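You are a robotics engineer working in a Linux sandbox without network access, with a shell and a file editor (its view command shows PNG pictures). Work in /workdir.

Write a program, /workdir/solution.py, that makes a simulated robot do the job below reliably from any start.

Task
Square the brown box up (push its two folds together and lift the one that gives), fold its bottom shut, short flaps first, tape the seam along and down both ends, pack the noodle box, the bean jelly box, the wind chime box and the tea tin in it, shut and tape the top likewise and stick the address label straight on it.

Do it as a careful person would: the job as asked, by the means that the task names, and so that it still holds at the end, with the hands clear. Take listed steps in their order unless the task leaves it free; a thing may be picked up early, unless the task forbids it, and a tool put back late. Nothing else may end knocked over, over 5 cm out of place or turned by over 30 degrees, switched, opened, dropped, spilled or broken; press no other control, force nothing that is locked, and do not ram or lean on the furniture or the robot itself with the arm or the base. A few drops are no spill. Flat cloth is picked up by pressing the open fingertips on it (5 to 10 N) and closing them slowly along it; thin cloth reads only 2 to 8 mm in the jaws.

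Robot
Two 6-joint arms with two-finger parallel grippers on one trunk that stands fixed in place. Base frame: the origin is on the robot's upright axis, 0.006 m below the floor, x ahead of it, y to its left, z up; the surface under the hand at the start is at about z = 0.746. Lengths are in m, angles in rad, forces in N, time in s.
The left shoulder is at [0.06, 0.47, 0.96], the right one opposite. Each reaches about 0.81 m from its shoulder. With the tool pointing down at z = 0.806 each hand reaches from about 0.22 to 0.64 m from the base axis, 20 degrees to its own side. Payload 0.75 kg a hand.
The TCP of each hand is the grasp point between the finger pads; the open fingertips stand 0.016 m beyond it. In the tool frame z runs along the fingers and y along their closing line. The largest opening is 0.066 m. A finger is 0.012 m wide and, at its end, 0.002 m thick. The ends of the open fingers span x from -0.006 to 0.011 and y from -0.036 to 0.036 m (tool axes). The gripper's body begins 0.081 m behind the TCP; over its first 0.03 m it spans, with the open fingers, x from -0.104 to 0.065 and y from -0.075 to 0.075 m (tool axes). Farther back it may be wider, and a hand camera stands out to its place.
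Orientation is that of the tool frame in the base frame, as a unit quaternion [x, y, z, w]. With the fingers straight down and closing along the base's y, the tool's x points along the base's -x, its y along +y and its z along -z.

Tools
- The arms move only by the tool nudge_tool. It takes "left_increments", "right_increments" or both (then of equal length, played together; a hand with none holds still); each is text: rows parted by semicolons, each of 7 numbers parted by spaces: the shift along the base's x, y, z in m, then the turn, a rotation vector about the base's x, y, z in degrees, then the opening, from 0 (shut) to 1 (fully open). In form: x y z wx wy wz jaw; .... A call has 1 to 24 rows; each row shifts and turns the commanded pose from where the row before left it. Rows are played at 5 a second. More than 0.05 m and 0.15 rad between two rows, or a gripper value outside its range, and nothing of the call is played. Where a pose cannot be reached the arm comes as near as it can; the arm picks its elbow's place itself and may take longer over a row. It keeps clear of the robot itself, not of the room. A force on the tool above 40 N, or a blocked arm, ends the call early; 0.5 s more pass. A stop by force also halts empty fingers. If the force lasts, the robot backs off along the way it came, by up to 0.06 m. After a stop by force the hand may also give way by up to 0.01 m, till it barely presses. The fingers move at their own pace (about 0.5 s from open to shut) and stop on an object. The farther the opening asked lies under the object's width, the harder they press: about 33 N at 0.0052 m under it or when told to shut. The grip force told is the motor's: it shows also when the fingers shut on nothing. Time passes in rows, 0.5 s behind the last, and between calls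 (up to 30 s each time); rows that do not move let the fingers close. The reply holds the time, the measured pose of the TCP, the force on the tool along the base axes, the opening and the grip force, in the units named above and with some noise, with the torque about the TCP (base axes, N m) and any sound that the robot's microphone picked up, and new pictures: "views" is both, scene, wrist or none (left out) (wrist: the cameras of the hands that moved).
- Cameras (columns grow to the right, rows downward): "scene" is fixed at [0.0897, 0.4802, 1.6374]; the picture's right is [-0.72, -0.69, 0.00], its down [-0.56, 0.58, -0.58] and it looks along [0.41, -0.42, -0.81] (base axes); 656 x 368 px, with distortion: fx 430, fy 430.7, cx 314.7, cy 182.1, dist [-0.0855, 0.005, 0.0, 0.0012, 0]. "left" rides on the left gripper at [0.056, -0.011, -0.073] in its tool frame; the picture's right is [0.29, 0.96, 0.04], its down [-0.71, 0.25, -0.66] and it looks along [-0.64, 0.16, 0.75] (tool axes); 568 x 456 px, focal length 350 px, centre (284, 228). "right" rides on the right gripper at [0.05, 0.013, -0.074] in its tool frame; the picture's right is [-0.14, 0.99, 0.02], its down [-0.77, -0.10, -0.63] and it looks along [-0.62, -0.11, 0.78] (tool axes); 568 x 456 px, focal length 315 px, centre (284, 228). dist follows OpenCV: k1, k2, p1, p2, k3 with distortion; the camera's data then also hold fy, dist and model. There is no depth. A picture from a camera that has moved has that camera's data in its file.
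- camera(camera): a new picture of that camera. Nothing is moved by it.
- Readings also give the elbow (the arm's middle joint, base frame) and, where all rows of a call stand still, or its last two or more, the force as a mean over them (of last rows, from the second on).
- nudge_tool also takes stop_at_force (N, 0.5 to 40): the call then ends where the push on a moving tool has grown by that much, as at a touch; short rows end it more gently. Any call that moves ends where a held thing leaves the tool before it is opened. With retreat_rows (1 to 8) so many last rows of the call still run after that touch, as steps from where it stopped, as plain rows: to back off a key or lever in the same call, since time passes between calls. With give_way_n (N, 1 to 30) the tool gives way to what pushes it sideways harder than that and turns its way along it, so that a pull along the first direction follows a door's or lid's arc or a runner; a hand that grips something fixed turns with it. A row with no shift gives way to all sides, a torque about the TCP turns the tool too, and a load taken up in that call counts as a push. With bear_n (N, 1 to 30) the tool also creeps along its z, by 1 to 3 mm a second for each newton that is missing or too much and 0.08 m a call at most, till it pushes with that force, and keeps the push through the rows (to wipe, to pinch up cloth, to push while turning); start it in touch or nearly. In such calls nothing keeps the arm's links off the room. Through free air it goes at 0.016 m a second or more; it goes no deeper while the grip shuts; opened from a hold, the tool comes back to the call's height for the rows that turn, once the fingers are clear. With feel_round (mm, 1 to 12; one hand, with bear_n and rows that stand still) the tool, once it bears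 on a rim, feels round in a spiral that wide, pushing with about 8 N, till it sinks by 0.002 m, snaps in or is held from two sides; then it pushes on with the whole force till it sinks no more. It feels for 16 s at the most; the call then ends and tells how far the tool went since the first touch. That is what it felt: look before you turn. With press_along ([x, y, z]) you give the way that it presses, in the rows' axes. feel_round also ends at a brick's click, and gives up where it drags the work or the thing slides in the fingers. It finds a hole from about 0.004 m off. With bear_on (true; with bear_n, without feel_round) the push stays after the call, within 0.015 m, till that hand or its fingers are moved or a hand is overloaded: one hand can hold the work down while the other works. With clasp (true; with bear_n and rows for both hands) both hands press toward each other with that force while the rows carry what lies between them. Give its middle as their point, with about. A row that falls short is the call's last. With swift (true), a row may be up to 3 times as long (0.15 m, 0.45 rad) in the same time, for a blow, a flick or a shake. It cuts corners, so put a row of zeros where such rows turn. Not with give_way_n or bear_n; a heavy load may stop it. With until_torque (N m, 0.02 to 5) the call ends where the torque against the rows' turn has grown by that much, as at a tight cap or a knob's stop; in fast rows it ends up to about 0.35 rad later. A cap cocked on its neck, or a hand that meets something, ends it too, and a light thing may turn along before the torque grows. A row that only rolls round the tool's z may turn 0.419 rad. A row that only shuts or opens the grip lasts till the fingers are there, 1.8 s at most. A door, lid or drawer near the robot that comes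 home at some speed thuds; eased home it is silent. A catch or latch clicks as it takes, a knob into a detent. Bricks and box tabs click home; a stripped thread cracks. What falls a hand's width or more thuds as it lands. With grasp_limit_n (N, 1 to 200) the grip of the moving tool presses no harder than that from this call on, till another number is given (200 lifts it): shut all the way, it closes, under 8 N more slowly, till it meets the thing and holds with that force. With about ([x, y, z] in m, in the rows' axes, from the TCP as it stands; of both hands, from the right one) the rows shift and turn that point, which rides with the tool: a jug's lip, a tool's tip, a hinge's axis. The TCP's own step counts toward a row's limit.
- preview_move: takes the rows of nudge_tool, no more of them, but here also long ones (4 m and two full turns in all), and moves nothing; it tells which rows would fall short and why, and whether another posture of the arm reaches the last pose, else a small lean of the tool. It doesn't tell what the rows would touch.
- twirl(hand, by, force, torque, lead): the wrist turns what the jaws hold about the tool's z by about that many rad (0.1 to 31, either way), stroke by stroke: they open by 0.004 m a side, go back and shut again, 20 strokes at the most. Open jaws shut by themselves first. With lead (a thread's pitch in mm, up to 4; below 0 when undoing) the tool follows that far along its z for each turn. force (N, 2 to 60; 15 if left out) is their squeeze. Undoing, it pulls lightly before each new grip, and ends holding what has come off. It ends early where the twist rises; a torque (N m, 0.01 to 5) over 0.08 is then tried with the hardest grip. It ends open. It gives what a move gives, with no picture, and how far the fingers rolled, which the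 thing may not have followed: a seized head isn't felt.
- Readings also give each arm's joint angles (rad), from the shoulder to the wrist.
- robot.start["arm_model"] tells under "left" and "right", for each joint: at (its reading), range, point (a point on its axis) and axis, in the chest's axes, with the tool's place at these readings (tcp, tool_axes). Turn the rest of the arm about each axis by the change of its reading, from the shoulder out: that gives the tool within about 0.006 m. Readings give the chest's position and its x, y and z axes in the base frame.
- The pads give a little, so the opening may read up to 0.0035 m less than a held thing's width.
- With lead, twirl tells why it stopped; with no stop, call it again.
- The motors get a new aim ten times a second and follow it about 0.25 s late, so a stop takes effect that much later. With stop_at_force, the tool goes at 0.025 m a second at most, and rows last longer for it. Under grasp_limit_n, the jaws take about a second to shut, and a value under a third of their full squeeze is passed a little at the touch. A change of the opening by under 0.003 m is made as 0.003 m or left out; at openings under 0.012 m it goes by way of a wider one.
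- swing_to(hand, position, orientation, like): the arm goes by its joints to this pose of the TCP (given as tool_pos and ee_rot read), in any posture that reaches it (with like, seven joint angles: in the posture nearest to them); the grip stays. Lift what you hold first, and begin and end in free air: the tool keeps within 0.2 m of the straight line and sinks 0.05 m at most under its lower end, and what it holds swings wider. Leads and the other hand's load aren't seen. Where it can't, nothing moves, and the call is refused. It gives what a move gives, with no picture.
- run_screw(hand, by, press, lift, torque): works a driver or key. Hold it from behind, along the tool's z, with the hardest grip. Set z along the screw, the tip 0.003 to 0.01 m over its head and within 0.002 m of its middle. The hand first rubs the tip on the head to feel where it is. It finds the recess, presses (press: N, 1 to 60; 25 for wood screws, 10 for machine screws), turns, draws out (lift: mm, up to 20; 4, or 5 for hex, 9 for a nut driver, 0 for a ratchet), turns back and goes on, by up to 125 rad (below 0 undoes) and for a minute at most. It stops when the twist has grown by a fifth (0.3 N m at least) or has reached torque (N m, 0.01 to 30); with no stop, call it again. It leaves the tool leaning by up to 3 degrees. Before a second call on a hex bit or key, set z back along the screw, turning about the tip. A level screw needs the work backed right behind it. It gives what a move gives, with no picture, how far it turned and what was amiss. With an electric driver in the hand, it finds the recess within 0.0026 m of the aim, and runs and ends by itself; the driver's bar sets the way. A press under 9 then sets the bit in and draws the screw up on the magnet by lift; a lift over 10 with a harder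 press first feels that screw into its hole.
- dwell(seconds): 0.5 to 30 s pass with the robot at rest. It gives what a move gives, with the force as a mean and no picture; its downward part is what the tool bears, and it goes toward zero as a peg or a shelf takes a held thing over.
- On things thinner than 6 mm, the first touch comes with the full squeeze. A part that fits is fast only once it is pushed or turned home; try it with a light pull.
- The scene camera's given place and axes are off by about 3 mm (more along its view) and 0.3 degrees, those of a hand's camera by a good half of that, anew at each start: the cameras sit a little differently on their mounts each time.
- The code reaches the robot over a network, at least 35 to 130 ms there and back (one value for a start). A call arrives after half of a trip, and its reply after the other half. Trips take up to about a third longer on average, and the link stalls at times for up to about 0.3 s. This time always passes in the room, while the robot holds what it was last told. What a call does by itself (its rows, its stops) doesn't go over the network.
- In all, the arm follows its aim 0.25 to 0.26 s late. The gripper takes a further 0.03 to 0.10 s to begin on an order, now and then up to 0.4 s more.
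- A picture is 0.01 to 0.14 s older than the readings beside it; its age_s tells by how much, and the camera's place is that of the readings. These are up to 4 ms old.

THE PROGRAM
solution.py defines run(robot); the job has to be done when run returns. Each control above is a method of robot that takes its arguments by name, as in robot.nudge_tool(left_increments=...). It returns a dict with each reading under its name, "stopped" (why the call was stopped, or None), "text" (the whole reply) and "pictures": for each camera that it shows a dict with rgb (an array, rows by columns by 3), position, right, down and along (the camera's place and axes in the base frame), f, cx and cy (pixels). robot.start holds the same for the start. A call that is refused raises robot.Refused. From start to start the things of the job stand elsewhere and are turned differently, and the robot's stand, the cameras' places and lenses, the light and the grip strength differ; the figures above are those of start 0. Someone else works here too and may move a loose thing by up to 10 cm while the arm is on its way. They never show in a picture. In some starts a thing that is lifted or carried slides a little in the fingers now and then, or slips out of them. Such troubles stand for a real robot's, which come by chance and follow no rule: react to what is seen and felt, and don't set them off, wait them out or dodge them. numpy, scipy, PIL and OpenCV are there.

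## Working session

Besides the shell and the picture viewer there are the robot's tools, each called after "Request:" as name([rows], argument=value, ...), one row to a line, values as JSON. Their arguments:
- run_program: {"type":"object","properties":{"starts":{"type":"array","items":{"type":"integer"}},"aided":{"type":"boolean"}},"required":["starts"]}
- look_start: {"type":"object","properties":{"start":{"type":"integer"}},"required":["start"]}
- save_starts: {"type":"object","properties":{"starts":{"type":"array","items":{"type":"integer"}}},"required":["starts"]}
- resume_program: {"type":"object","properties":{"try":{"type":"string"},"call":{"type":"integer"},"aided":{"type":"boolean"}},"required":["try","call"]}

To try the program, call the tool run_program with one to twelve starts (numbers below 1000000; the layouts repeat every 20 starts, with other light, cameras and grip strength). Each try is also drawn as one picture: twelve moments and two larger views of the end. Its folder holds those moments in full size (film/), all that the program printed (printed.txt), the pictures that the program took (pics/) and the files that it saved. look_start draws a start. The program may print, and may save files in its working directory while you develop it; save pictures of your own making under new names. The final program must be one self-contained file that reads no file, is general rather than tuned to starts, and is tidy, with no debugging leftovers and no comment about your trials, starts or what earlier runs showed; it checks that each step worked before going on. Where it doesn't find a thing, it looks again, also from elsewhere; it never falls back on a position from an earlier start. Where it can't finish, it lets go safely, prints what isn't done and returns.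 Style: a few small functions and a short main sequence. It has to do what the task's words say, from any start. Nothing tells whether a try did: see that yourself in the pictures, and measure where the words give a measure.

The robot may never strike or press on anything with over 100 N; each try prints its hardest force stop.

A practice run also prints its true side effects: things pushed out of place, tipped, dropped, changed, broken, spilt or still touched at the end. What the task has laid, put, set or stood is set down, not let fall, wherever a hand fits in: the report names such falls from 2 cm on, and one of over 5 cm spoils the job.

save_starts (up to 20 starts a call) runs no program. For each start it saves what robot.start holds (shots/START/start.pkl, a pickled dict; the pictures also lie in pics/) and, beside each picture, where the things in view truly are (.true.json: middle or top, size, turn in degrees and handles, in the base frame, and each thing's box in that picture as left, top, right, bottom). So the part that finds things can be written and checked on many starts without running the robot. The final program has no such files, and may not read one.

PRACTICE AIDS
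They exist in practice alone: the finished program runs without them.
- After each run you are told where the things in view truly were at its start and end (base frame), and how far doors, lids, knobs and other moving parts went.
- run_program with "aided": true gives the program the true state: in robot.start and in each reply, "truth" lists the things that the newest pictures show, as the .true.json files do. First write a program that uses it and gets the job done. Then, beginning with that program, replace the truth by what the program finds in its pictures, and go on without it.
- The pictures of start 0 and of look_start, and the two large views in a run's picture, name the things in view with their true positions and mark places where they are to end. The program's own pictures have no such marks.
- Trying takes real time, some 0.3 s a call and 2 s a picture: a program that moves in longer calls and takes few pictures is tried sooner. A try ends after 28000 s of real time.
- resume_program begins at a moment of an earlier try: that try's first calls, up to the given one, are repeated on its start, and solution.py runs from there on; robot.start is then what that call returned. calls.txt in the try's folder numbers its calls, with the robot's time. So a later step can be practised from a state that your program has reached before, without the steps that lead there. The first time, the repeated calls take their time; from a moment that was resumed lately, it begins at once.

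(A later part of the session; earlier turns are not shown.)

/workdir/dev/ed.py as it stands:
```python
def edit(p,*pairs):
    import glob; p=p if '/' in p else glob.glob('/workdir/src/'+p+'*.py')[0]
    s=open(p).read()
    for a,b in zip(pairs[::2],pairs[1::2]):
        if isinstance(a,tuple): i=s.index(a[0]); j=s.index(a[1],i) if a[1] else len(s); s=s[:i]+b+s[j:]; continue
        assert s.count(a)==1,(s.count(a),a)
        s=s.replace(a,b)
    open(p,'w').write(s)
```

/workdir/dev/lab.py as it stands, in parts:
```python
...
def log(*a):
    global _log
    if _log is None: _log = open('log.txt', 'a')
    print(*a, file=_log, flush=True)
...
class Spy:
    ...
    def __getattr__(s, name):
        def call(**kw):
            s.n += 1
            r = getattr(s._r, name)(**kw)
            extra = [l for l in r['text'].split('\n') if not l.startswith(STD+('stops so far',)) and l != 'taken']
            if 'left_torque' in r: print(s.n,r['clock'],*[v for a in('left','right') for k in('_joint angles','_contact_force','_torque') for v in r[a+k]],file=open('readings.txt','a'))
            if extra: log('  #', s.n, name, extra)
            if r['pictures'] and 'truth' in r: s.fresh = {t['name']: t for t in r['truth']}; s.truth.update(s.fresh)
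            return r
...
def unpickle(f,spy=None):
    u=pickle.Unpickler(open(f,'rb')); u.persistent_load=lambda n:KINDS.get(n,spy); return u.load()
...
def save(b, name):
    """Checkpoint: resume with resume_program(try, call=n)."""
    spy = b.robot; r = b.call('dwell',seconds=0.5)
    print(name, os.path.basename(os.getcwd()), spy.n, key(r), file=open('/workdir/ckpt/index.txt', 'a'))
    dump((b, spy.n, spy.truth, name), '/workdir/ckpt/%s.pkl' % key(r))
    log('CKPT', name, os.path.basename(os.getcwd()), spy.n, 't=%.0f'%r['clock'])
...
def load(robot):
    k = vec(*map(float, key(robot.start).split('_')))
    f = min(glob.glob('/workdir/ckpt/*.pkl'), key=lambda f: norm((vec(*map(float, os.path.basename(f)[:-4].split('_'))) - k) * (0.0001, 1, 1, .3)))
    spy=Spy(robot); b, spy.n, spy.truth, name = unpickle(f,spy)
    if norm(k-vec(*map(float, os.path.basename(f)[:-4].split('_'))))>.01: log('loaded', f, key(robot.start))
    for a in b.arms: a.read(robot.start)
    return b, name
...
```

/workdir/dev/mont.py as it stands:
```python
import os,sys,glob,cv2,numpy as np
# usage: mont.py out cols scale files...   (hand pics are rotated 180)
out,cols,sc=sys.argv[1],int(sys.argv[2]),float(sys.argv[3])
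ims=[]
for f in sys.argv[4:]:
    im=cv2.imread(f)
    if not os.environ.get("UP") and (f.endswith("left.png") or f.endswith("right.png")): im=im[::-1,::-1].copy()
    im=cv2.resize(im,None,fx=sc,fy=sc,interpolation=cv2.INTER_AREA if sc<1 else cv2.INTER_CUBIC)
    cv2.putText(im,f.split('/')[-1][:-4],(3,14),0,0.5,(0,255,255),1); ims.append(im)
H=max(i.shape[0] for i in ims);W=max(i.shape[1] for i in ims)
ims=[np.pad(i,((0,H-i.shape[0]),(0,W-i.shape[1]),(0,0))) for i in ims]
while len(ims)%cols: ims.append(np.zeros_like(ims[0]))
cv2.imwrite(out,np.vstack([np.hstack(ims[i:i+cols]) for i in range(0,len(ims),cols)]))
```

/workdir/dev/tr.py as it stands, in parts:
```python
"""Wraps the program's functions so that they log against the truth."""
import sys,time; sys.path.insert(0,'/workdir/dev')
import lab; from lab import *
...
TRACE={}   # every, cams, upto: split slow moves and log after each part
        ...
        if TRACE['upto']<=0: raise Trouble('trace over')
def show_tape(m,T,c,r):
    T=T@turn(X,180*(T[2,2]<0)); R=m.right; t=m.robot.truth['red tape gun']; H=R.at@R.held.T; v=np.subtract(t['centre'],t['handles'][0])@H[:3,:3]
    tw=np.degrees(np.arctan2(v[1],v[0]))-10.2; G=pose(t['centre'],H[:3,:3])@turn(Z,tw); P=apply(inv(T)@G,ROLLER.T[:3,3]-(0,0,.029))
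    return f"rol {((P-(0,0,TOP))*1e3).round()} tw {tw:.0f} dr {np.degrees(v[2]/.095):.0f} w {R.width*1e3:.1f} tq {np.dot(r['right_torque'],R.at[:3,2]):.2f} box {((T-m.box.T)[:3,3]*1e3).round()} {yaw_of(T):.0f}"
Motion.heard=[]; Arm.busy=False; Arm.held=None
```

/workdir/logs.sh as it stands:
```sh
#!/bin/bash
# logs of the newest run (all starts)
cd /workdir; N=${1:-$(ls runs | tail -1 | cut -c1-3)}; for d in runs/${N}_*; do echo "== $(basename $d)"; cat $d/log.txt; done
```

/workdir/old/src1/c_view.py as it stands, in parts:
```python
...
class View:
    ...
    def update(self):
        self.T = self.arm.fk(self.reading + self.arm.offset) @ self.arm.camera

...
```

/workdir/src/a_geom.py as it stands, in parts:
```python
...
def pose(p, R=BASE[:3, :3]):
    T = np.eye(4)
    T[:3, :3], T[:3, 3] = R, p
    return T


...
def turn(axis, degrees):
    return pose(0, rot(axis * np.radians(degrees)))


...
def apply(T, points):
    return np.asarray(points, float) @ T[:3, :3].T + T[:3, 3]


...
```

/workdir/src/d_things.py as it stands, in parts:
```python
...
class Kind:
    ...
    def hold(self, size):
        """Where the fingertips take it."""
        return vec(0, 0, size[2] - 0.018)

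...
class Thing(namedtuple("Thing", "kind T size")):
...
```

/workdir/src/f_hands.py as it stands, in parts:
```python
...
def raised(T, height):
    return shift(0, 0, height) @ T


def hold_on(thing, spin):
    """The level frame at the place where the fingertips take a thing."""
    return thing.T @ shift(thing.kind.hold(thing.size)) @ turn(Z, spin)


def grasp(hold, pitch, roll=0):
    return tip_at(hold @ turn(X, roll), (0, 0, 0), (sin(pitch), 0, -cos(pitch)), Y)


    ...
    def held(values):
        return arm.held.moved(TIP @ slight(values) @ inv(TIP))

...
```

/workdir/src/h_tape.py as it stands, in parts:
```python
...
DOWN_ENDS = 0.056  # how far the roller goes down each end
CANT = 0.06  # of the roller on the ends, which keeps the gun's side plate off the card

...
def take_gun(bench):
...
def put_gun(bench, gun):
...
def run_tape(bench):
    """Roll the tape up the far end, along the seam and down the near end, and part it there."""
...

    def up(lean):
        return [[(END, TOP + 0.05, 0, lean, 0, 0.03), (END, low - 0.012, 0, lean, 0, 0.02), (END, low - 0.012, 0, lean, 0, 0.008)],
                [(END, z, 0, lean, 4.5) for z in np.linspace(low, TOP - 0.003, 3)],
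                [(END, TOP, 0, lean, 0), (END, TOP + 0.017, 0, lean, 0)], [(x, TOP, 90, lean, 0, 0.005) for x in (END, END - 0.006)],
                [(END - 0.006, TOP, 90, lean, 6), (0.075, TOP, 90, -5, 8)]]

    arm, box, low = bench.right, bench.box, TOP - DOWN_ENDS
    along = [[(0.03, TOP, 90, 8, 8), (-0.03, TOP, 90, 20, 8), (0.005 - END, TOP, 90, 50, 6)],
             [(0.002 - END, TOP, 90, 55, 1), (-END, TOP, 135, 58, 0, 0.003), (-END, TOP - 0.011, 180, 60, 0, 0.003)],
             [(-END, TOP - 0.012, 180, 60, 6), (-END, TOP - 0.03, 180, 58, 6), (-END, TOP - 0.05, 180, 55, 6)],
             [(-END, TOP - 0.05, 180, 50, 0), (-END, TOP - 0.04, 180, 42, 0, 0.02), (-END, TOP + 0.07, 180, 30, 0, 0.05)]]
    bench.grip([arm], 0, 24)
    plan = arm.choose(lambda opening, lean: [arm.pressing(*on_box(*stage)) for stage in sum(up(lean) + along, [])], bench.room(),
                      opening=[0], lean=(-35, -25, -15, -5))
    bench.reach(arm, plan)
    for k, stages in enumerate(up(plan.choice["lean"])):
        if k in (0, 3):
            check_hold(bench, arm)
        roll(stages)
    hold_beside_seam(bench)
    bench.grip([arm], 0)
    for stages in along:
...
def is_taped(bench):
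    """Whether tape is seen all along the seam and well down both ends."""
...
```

View /workdir/tmp/a.png

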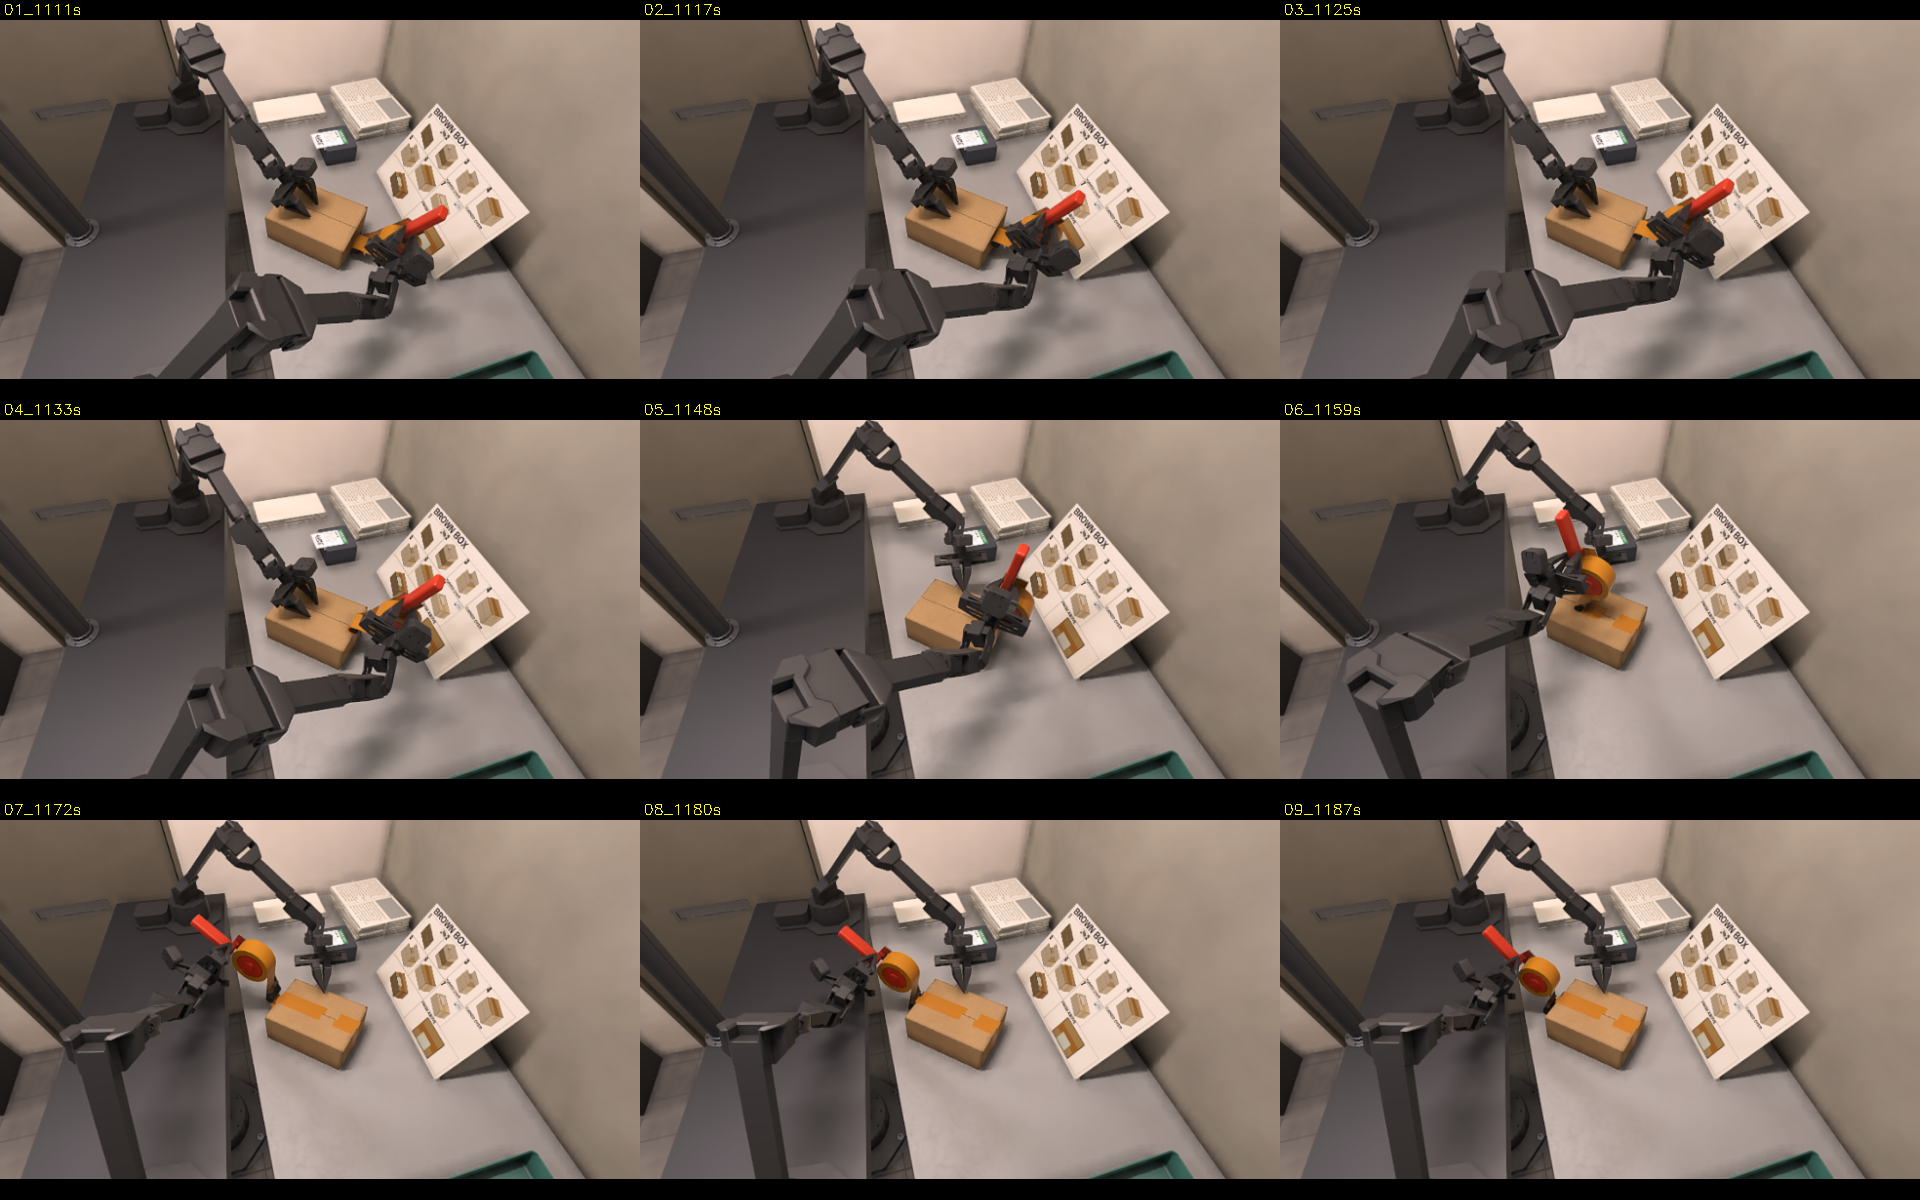

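```bash
cd /workdir && ls runs/104_start19/pics | grep right.png | tr '\n' ' '; grep -n "camera" runs/104_start19/calls.txt | grep right | head -20
```

```text
770_right.png 773_right.png 779_right.png 787_right.png 791_right.png 817_right.png 895_right.png 900_right.png 906_right.png 
```

```bash
cd /workdir && python3 dev/mont.py tmp/a.png 2 1.6 runs/104_start19/pics/{791,817}_right.png; sed -n 20,30p runs/104_start19/calls.txt | cut -c1-200
```

```text
20 29.0 s dwell
21 29.1 s camera
22 31.3 s nudge_tool
23 32.4 s dwell
24 32.5 s camera
25 33.9 s nudge_tool
26 35.0 s dwell
27 35.0 s camera
28 40.3 s nudge_tool
29 41.4 s dwell
30 41.5 s camera
```

View /workdir/tmp/a.png

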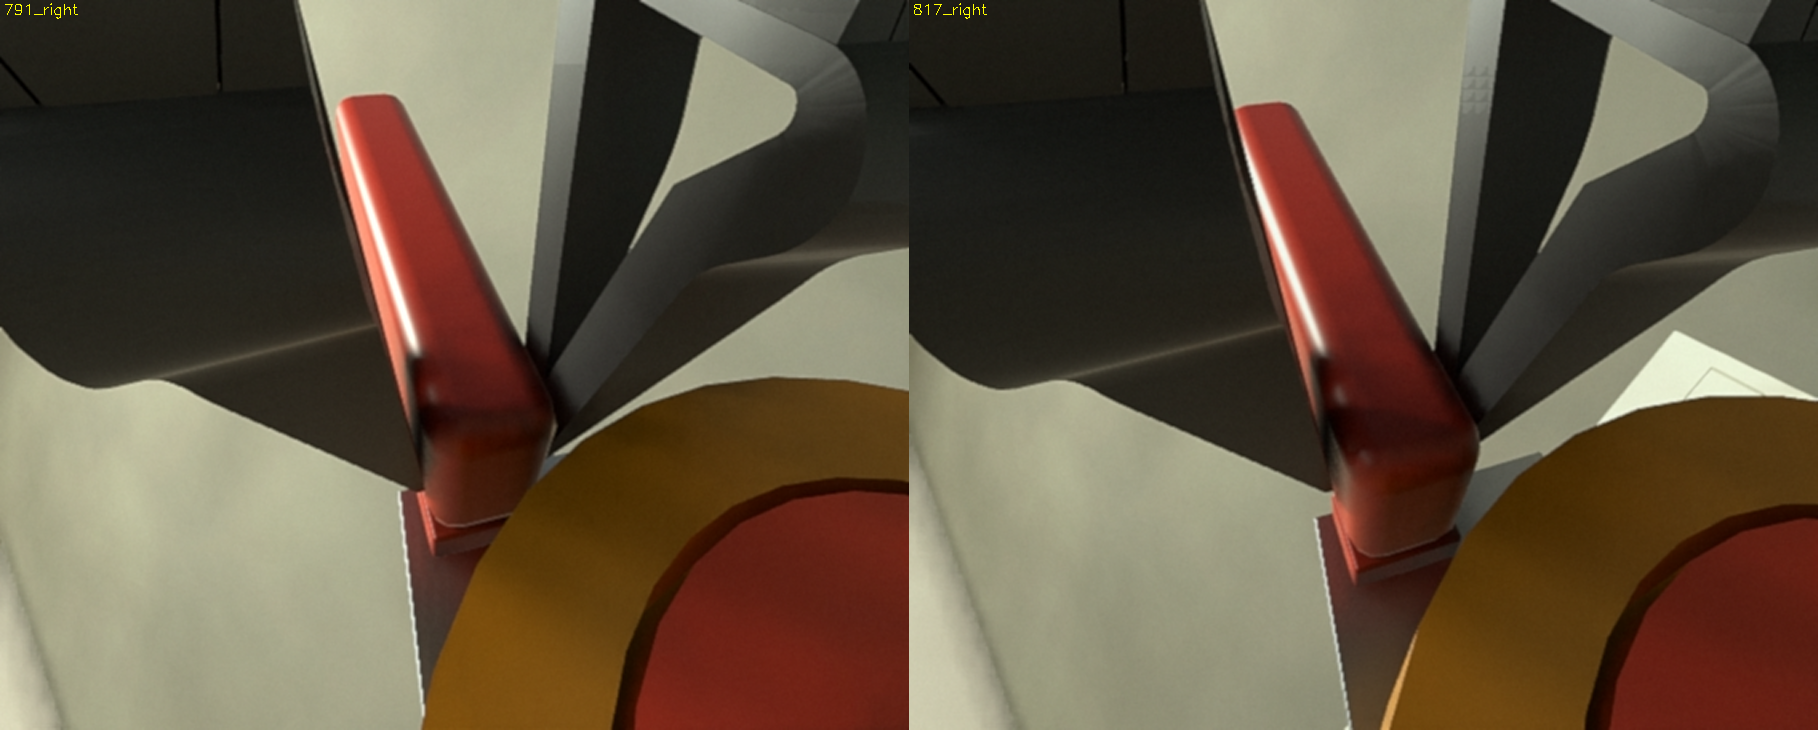

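```bash
cd /workdir && tail -3 ckpt/index.txt; python3 - <<'E'
import sys; sys.path.insert(0,'dev')
from lab import *
import glob,os
f=max(glob.glob('ckpt/*.pkl'),key=os.path.getmtime)
b,n,T,name=unpickle(f)
for k in T:
    if 'gun' in k or 'tape' in k or 'label' in k or k=='brown box': print(T[k])
print(list(T))
E
cat runs/104_start19/printed.txt | tail -20 | cut -c1-600; for n in 100 101 102 103; do ./logs.sh $n | grep -A45 "close tape" | cut -c1-110 | grep -v "^  plan" | head -64 > tmp/l$n.txt; done; cat tmp/l103.txt
```

```text
tin 100_start19 669 997.1_1.4635_1.1439_7.1770
top 100_start19 694 1052.7_1.2685_1.1451_7.3780
tape2 104_start19 834 1253.7_1.3757_1.2252_7.0130
{'name': 'brown box', 'centre': [0.482, 0.038, 0.787], 'size': [0.23, 0.101, 0.004], 'yaw': -36.0, 'tilt': 90, 'foot_top_z': [0.737, 0.838]}
{'name': 'address label', 'centre': [0.536, 0.302, 0.81], 'size': [0.076, 0.114, 0.0], 'yaw': -84.0, 'tilt': 0, 'foot_top_z': [0.81, 0.811]}
{'name': 'label feeder', 'centre': [0.562, 0.304, 0.773], 'size': [0.12, 0.118, 0.075], 'yaw': -84.0, 'tilt': 0, 'foot_top_z': [0.735, 0.81]}
{'name': 'red tape gun', 'centre': [0.514, -0.356, 0.764], 'size': [0.307, 0.125, 0.058], 'yaw': 30.0, 'tilt': 0, 'foot_top_z': [0.735, 0.793], 'handles': [[0.442, -0.418, 0.764]]}
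['brown box', 'noodle box', 'brown box inside', 'bean jelly box', 'wind chime box', 'tea tin', 'address label', 'brown box back bottom flap', 'brown box front bottom flap', 'brown box back wall', 'brown box left bottom flap', 'brown box left wall', 'brown box back top flap', 'brown box front top flap', 'brown box left top flap', 'label feeder', 'red tape gun', 'magazine bundle', 'brown box right bottom flap', 'recycling crate', 'brown box right wall', 'brown box right top flap', 'box leaflet', 'newspaper bundle']
  close tape [ 0 -6  0] z0 [56] change [-0.9  0.6]
  hold [58, 54, 13, 55] [-0.2 -0.6  1.2  0.5  0.3 -0.8] err [ 6. -7. -0.] handle [-94. -14.  -2.]
  hold [70, 67, 15, 64] [ 1.3 -0.7  1.   0.3  1.6  0.3] err [ 6. -7.  2.] handle [-94. -16.  -1.]
   1/3 #721 rol [156.  -1.  53.] tw -1 dr 0 w 21.8 tq 0.08 box [-5.  7. -3.] -36
   2/3 #724 rol [147.  -2. -66.] tw -0 dr 1 w 21.8 tq -0.03 box [-5.  7. -3.] -36
   3/3 #727 rol [135.   0. -63.] tw -1 dr 0 w 21.8 tq -0.06 box [-5.  7. -3.] -36
  # 728 nudge_tool ['heard: rip']
   1/3 #730 rol [133.  -0. -57.] tw 15 dr 0 w 25.8 tq -0.96 box [-5.  7. -3.] -36
  # 731 nudge_tool ['heard: snap, rip']
   2/3 #733 rol [133.  -2. -34.] tw 15 dr 0 w 26.2 tq -0.95 box [-5.  7. -3.] -36
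  # 734 nudge_tool ['heard: rip']
   3/3 #736 rol [131.  -2.  -9.] tw 16 dr 0 w 26.4 tq -0.91 box [-5.  7. -3.] -36
   1/2 #739 rol [131.  -3.  -7.] tw 1 dr -0 w 21.9 tq -0.11 box [-5.  7. -3.] -36
   2/2 #742 rol [128.  -2.  13.] tw -0 dr 0 w 21.8 tq 0.03 box [-5.  7. -3.] -36
  hold [64, 58, 9, 38] [-6.1  0.2  2.2  0.3  1.7  0.6] err [ 4. -9. -0.] handle [-93. -17.   5.]
   1/2 #747 rol [115.   1.  20.] tw -0 dr -3 w 21.8 tq -0.05 box [-5.  7. -3.] -36
   2/2 #750 rol [110.   2.  19.] tw 0 dr -3 w 21.8 tq -0.06 box [-5.  7. -3.] -36
  # 751 nudge_tool ['heard: rip']
   1/2 #753 rol [112.  -0.   9.] tw -1 dr -3 w 21.8 tq 0.13 box [-5.  7. -3.] -36
  # 754 nudge_tool ['heard: rip']
   2/2 #756 rol [75. -2. 10.] tw -1 dr -3 w 21.8 tq 0.12 box [-5.  7. -3.] -36
   1/1 #759 rol [77. -1.  9.] tw -0 dr -4 w 21.8 tq 0.12 box [-5.  7. -3.] -36
   1/1 #763 rol [75. -1. 10.] tw -1 dr -3 w 21.8 tq 0.12 box [-5.  7. -3.] -36
  > hold [ 0.001 -0.    -0.001]
  # 764 preview_move ["right hand would fall short: row 2 (row 2: the arm would meet the robot's body; short b
62 0 [0.14  0.056 0.799] [0.207 0.126 0.875]
  # 765 preview_move ["right hand would fall short: row 2 (row 2: the arm would meet the robot's body; short b
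55 0 [0.144 0.052 0.818] [0.219 0.117 0.892]
  # 766 preview_move ["right hand would fall short: row 2 (row 2: the arm would meet the robot's body; short b
55 0.03 [0.12  0.07  0.818] [0.195 0.135 0.892]
  # 767 preview_move ['every row is in reach']
48 0 [0.151 0.047 0.836] [0.233 0.107 0.907]
  # 768 preview_move ['every row is in reach']
48 0.03 [0.127 0.065 0.836] [0.209 0.125 0.907]
  # 769 preview_move ["right hand would fall short: row 2 (row 2: the arm would meet the robot's body; short b
55 -0.03 [0.168 0.034 0.818] [0.243 0.099 0.892]
  # 771 nudge_tool ['heard: rip, rip']
   1/3 #773 rol [29. -2. 10.] tw -0 dr -3 w 21.8 tq 0.06 box [-5.  7. -3.] -36
  # 774 nudge_tool ['heard: rip, rip, rip']
   2/3 #776 rol [-35.  -3.  10.] tw -1 dr -4 w 21.8 tq -0.11 box [-5.  7. -3.] -36
  # 777 nudge_tool ['heard: rip, rip']
  # 778 nudge_tool ['heard: rip, rip']
   3/3 #780 rol [-114.   -0.   10.] tw 0 dr -3 w 21.8 tq -0.37 box [-5.  7. -3.] -36
   1/3 #783 rol [-120.   -2.    8.] tw -1 dr -3 w 21.8 tq 0.25 box [-5.  7. -3.] -36
   2/3 #786 rol [-133.   -1.    9.] tw -1 dr -3 w 21.8 tq 0.25 box [-5.  7. -3.] -36
```

```bash
cd /workdir && python3 - <<'E'
import sys; sys.path.insert(0,'dev')
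from ed import edit
edit('h','CANT = 0.06','CANT = 0.03',
'np.linspace(low, TOP - 0.003, 3)','np.linspace(low, TOP - 0.003, 8)',
'[(END - 0.006, TOP, 90, lean, 6), (0.075, TOP, 90, -5, 8)]]','[(END - 0.006, TOP, 90, lean, 9), (0.075, TOP, 90, -5, 11)]]',
'[[(0.03, TOP, 90, 8, 8), (-0.03, TOP, 90, 20, 8), (0.005 - END, TOP, 90, 50, 6)],','[[(0.03, TOP, 90, 5, 11), (-0.03, TOP, 90, 15, 11), (-0.075, TOP, 90, 30, 10), (0.005 - END, TOP, 90, 45, 8)],',
'[(-END, TOP - 0.012, 180, 60, 6), (-END, TOP - 0.03, 180, 58, 6), (-END, TOP - 0.05, 180, 55, 6)]','[(-END, TOP - z, 180, 62 - 140 * z, 7) for z in np.linspace(0.012, 0.05, 5)]',
'lean=(-35, -25, -15, -5)','lean=(-3, -10, -20)')
edit('/workdir/dev/tr.py',('def show_tape','Motion.heard'),'''def show_tape(m,T,c,r):
    T=T@turn(X,180*(T[2,2]<0)); R=m.right; t=m.robot.truth['red tape gun']; H=R.at@inv(grasp(hold_on(Thing(GUN,BASE,GUN.size),180),0)); v=np.subtract(t['centre'],t['handles'][0])@H[:3,:3]
    tw=np.degrees(np.arctan2(v[1],v[0]))-9.5; dr=np.degrees(v[2]/.095); G=pose(t['centre'],H[:3,:3])@turn(Y,-dr)@turn(Z,tw); P=apply(inv(T)@G,ROLLER.T[:3,3]-(0,0,.029))
    M=apply(inv(m.box.T)@R.at@R.held.T,ROLLER.T[:3,3]); sl=apply(inv(H),apply(G,GUN.hold(0)-(0,0,.029))+(m.box.T-T)[:3,3])-GUN.hold(0)
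    I=lambda v:np.round(np.multiply(v,1e3)).astype(int)
    return f"rol {I(P-(0,0,TOP))} mod {I(M-P)} slid {I(sl)} tw {tw:.0f} dr {dr:.0f} tilt {t['tilt']} w {R.width*1e3:.1f} tq {np.dot(r['right_torque'],R.at[:3,2]):.2f} box {I((T-m.box.T)[:2,3])}"
''')
edit('/workdir/dev/lab.py',"if extra: log('  #', s.n, name, extra)","if extra: log('  #', s.n, *extra)")
E
cat > solution.py <<'E'
import sys; sys.path.insert(0,'/workdir/dev')
from tr import *
@guard
def run(robot):
    b,name=load(robot)
    if name!='gun': b.gun=take_gun(b); save(b,'gun')
    TRACE.update(every=1,show=show_tape)
    run_tape(b); TRACE.clear()
    b.go(b.left, raised(b.left.at, 0.04)); b.left.busy=False
    put_gun(b,b.gun); log(is_taped(b)); save(b,'tape2')
E
cp solution.py dev/tape_trace.py
```

```text
(no output)
```

Request:
resume_program(try="100_start19", call=694, aided=true)

```text
start 19: the program ran to its end; ended at 1201 s after 126 calls; force stops 0; side effects: gift box front top is still touched; gift gun is still touched; picture: runs/105_start19/film.png
truly, at the start (base frame, m): brown box middle [0.409, 0.058, 0.737], turned -84.0 degrees; noodle box middle [0.474, 0.418, 0.751], turned 100.0 degrees; brown box inside top [0.365, 0.054, 0.819], turned -84.0 degrees; bean jelly box middle [0.222, 0.46, 0.75], turned -173.0 degrees; wind chime box middle [0.298, 0.264, 0.762], turned -18.0 degrees; tea tin middle [0.319, -0.286, 0.77], turned -88.0 degrees; address label middle [0.536, 0.302, 0.81], turned -84.0 degrees; brown box back bottom flap middle [0.334, -0.11, 0.746], turned to 0.0 degrees (shut 90.0, open 0.0); brown box front bottom flap middle [0.318, 0.049, 0.737], turned to 0.0 degrees (shut 90.0, open 0.0); brown box back wall middle [0.425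, -0.101, 0.746], turned to 178.0 degrees (shut 90.0, open 0.0); brown box left bottom flap middle [0.319, 0.085, 0.744], turned to 0.0 degrees (shut 90.0, open 0.0); brown box left wall middle [0.406, 0.093, 0.744], turned to 2.0 degrees (shut 90.0, open 0.0); brown box back top flap middle [0.516, -0.092, 0.746], turned to 0.0 degrees (shut 90.0, open 0.0); brown box front top flap middle [0.5, 0.067, 0.737], turned to 0.0 degrees (shut 90.0, open 0.0); brown box left top flap middle [0.493, 0.102, 0.744], turned to 0.0 degrees (shut 90.0, open 0.0); label feeder middle [0.562, 0.304, 0.773], turned -84.0 degrees
truly, at the end (base frame, m): address label middle [0.536, 0.302, 0.81], turned -84.0 degrees; brown box front top flap middle [0.47, -0.003, 0.838], turned to 90.2 degrees (shut 90.0, open 0.0); red tape gun middle [0.269, 0.096, 0.898], turned -39.0 degrees; brown box left top flap middle [0.38, 0.006, 0.834], turned to 90.0 degrees (shut 90.0, open 0.0); brown box back top flap middle [0.419, -0.068, 0.838], turned to 90.2 degrees (shut 90.0, open 0.0); brown box right top flap middle [0.509, -0.076, 0.834], turned to 90.0 degrees (shut 90.0, open 0.0); brown box back wall middle [0.397, -0.101, 0.787], turned to 87.9 degrees (shut 90.0, open 0.0); brown box right wall middle [0.542, -0.1, 0.787], turned to 92.1 degrees (shut 90.0, open 0.0); label feeder middle [0.562, 0.304, 0.773], turned -84.0 degrees; box leaflet middle [0.802, -0.014, 0.868], turned -84.0 degrees
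truly, parts that move: brown box back bottom flap turns from 90 (shut) to 0 (open) degrees: 0 at the start, 0 to 0 on the way, 0 at the end; brown box front bottom flap turns from 90 (shut) to 0 (open) degrees: 0 at the start, 0 to 0 on the way, 0 at the end; brown box back wall turns from 90 (shut) to 0 (open) degrees: 178 at the start, 87.9 to 178 on the way, 87.9 at the end; brown box left bottom flap turns from 90 (shut) to 0 (open) degrees: 0 at the start, 0 to 0 on the way, 0 at the end; brown box left wall turns from 90 (shut) to 0 (open) degrees: 2 at the start, 2 to 92.1 on the way, 92.1 at the end; brown box back top flap turns from 90 (shut) to 0 (open) degrees: 0 at the start, 0 to 90.3 on the way, 90.2 at the end; brown box front top flap turns from 90 (shut) to 0 (open) degrees: 0 at the start, 0 to 90.3 on the way, 90.2 at the end; brown box left top flap turns from 90 (shut) to 0 (open) degrees: 0 at the start, 0 to 90 on the way, 90 at the end
```

```bash
cd /workdir && cat > tl.sh <<'E'
./logs.sh $1 | tr -s ' ' | sed 's/\[ /[/g' | awk '/# [0-9]* heard/{sub(/.*heard: /,""); h=h" "$0; next} {print $0 (h?" <"h">":""); h=""}' | cut -c1-${W:-170}
E
chmod +x tl.sh; ./tl.sh
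```

```text
== 105_start19
 locate tape [0 -6 0] 0.75 near
 plan right 0.09 open=0.04 spin=180 pitc=0 
 close tape [0 -6 0] z0 [51] change [-0.5 0.4]
 hold [54, 52, 15, 56] [0.8 -0.6 0.7 0.3 0.3 -0.8] err [4. -7. 0.] handle [-94. -15. -1.]
CKPT gun 105_start19 715 t=1096
 plan right 0.03 open=0 lean=-3 
 hold [59, 59, 22, 62] [2.8 -0.6 1.1 0.2 3.6 0.8] err [4. -9. -0.] handle [-93. -16. 6.]
 1/3 #722 rol [162 12 54] mod [-1 -11 -3] slid [0 1 -2] tw 0 dr -0 tilt 93 w 21.8 tq 0.01 box [-5 7]
 2/3 #725 rol [152 11 -64] mod [-2 -8 -3] slid [0 1 -2] tw 1 dr 0 tilt 93 w 21.8 tq 0.06 box [-5 7]
 3/3 #728 rol [140 11 -62] mod [-2 -9 -4] slid [0 1 -2] tw 1 dr 0 tilt 93 w 21.8 tq 0.05 box [-5 7]
 1/8 #731 rol [134 11 -56] mod [-45 -8 16] slid [4 1 -2] tw 16 dr 1 tilt 93 w 25.7 tq -1.00 box [-5 7] < rip>
 2/8 #734 rol [135 10 -49] mod [-48 -6 16] slid [3 2 -2] tw 16 dr 1 tilt 93 w 25.7 tq -0.89 box [-5 7] < snap, rip>
 3/8 #737 rol [134 13 -41] mod [-47 -9 16] slid [3 1 -2] tw 16 dr 0 tilt 93 w 25.7 tq -0.85 box [-5 7] < rip>
 4/8 #740 rol [132 9 -35] mod [-47 -7 16] slid [3 1 -1] tw 16 dr 1 tilt 93 w 25.8 tq -0.89 box [-5 7]
 5/8 #743 rol [134 9 -28] mod [-49 -7 16] slid [3 1 -2] tw 17 dr 1 tilt 92 w 26.0 tq -0.77 box [-5 7]
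 6/8 #746 rol [134 9 -20] mod [-50 -7 16] slid [3 1 -2] tw 17 dr 1 tilt 92 w 26.0 tq -0.76 box [-5 7] < rip>
 7/8 #749 rol [133 8 -12] mod [-49 -7 17] slid [3 1 -2] tw 17 dr 1 tilt 92 w 26.0 tq -0.78 box [-5 7]
 8/8 #752 rol [128 10 2] mod [-48 -8 17] slid [3 1 -2] tw 17 dr 1 tilt 93 w 26.2 tq -0.44 box [-5 7] < rip>
 1/2 #755 rol [135 10 -1] mod [-2 -9 4] slid [7 0 -2] tw 1 dr 1 tilt 93 w 21.8 tq 0.13 box [-5 7]
 2/2 #758 rol [135 8 12] mod [-2 -8 5] slid [8 0 -2] tw 1 dr 1 tilt 92 w 21.8 tq 0.09 box [-5 7]
 hold [57, 59, 11, 29] [-6.6 0.1 2.1 0.3 -0. 0.4] err [4. -10. 0.] handle [-93. -18. 7.]
 1/2 #763 rol [120 11 18] mod [-4 -10 -1] slid [8 1 -1] tw 2 dr 1 tilt 93 w 21.8 tq 0.12 box [-5 7]
 2/2 #766 rol [114 13 20] mod [-2 -11 -2] slid [7 1 -1] tw 1 dr 1 tilt 94 w 21.8 tq -0.01 box [-5 7]
 1/2 #769 rol [115 8 8] mod [-1 -9 -2] slid [7 1 -1] tw 1 dr 1 tilt 93 w 21.8 tq 0.21 box [-5 7]
 2/2 #772 rol [99 8 9] mod [1 -8 -2] slid [8 0 -1] tw 0 dr 2 tilt 93 w 21.8 tq 0.09 box [-5 7] < rip>
 1/1 #775 rol [91 10 10] mod [1 -9 -2] slid [7 0 -1] tw 0 dr 1 tilt 93 w 21.8 tq 0.09 box [-5 7]
 1/1 #778 rol [91 10 10] mod [1 -9 -2] slid [7 0 -1] tw 0 dr 1 tilt 93 w 21.8 tq 0.05 box [-5 7]
 1/1 #782 rol [91 10 10] mod [1 -9 -2] slid [7 0 -1] tw 0 dr 1 tilt 93 w 21.8 tq 0.10 box [-5 7]
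 > hold [0.003 0.001 -0.001]
 1/4 #786 rol [31 8 9] mod [1 -9 -2] slid [7 0 0] tw 0 dr 1 tilt 92 w 21.8 tq 0.17 box [-5 7] < rip, rip>
 2/4 #789 rol [-30 7 10] mod [0 -9 -3] slid [6 1 1] tw 1 dr 1 tilt 92 w 21.8 tq -0.09 box [-5 7] < rip, rip>
 3/4 #792 rol [-74 5 10] mod [-2 -5 -3] slid [7 2 3] tw 1 dr 2 tilt 91 w 21.8 tq -0.39 box [-5 7] < rip, rip, rip>
 4/4 #795 rol [-111 4 11] mod [-7 -3 -7] slid [7 2 3] tw 3 dr 3 tilt 90 w 21.9 tq -0.56 box [-5 7] < rip>
 1/3 #798 rol [-117 3 10] mod [-1 -2 -1] slid [9 1 4] tw 1 dr 3 tilt 90 w 21.8 tq 0.25 box [-5 7]
 2/3 #801 rol [-128 4 12] mod [0 -4 -1] slid [9 1 4] tw 1 dr 2 tilt 90 w 21.8 tq 0.39 box [-5 7]
 3/3 #804 rol [-134 3 -9] mod [0 -4 0] slid [10 1 4] tw 1 dr 2 tilt 90 w 21.8 tq 0.42 box [-5 7]
 1/5 #807 rol [-130 4 -10] mod [8 1 9] slid [8 1 5] tw -3 dr 4 tilt 91 w 22.4 tq 0.59 box [-5 7] < rip>
 2/5 #810 rol [-129 3 -10] mod [9 4 9] slid [8 0 5] tw -4 dr 4 tilt 91 w 22.4 tq 0.34 box [-5 7]
 3/5 #813 rol [-130 3 -9] mod [7 6 7] slid [7 0 5] tw -2 dr 5 tilt 91 w 22.3 tq 0.22 box [-5 7]
 4/5 #816 rol [-128 4 -10] mod [8 5 -1] slid [1 -2 4] tw 1 dr 6 tilt 91 w 21.8 tq 0.03 box [0 3]
 5/5 #819 rol [-129 4 -11] mod [7 7 -3] slid [1 -2 4] tw 1 dr 6 tilt 91 w 21.8 tq -0.21 box [0 3]
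 # 820 right hand out of reach, approached as far as the arm can: row 6 (row 6: the arm would meet the robot's body; short by 0.005 m and 0.0 rad)
 ! 820 a move was cut short: out of reach
FAIL OutOfReach('a move was cut short: out of reach') run_tape:117>roll:88>go:329>move:326>play:314>call:288
```

```bash
cd /workdir && python3 - <<'E'
from PIL import Image
import glob
fs=['runs/104_start19/pics/%s_right.png'%n for n in (770,773,906,900)]
ims=[Image.open(f).convert('RGB').resize((994,798),Image.LANCZOS) for f in fs]
W=Image.new('RGB',(1988,1596))
for i,m in enumerate(ims): W.paste(m,(i%2*994,i//2*798))
W.save('tmp/a.png')
E
```

```text
(no output)
```

View /workdir/tmp/a.png

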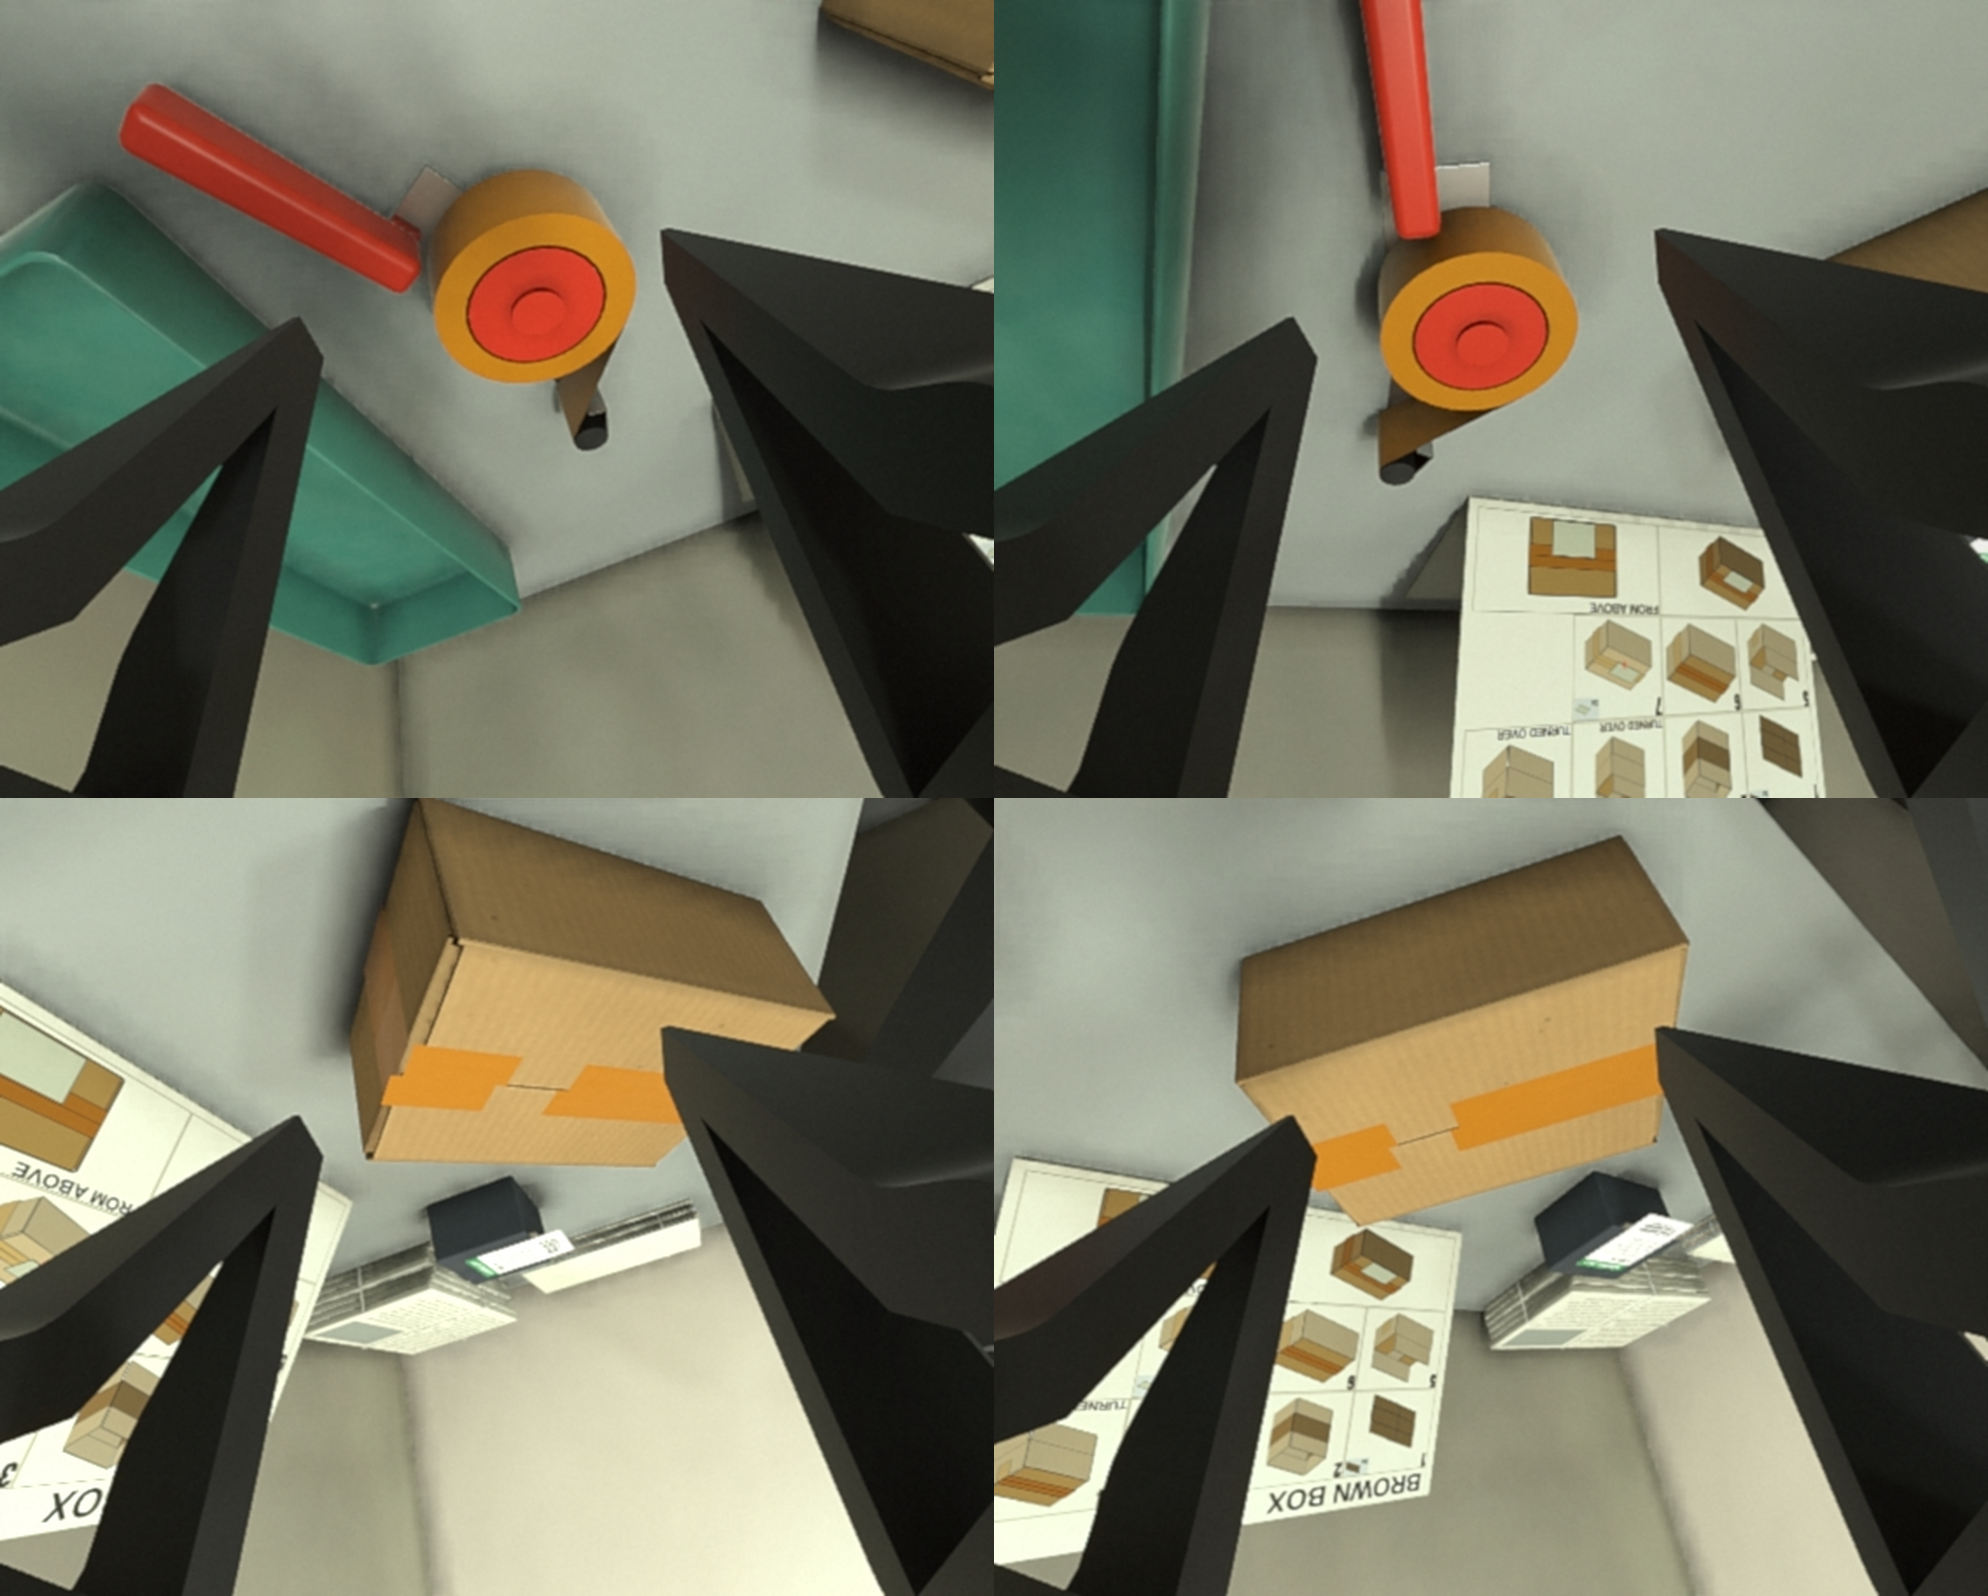

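```bash
cd /workdir && python3 - <<'E'
from PIL import Image
import numpy as np
def crop(f,box,s,g=1):
    m=Image.open(f).convert('RGB').crop(box); m=m.resize((m.width*s,m.height*s),Image.BICUBIC)
    return Image.fromarray((255*(np.array(m)/255)**g).astype('uint8'))
p='runs/104_start19/pics/%s_right.png'
W=Image.new('RGB',(1500,800))
W.paste(crop(p%770,(300,195,370,270),7,.6),(0,0)); W.paste(crop(p%773,(200,215,270,290),7,.6),(490,0)); W.paste(crop(p%906,(190,30,275,190),5,.8),(1000,0))
W.save('tmp/a.png')
E
ls runs/*/*gun*.png runs/*/*nose*.png 2>/dev/null | head
```

```text
(no output)
```

View /workdir/tmp/a.png

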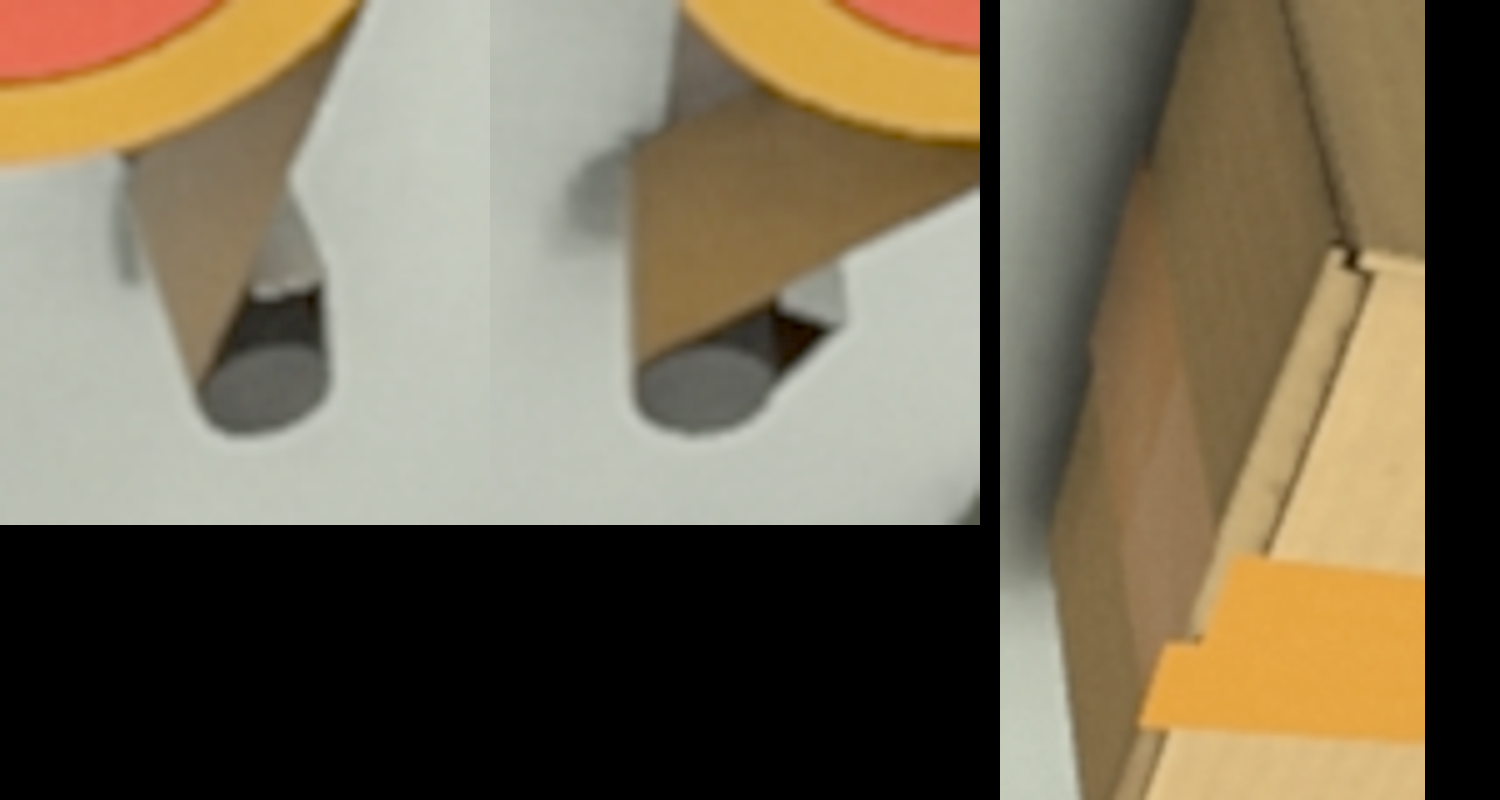

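```bash
cd /workdir && ls runs/104_start19/pics | grep left.png; python3 dev/mont.py tmp/a.png 2 1.7 $(ls runs/104_start19/pics/*left.png | tail -2)
```

```text
891_left.png
899_left.png
903_left.png
```

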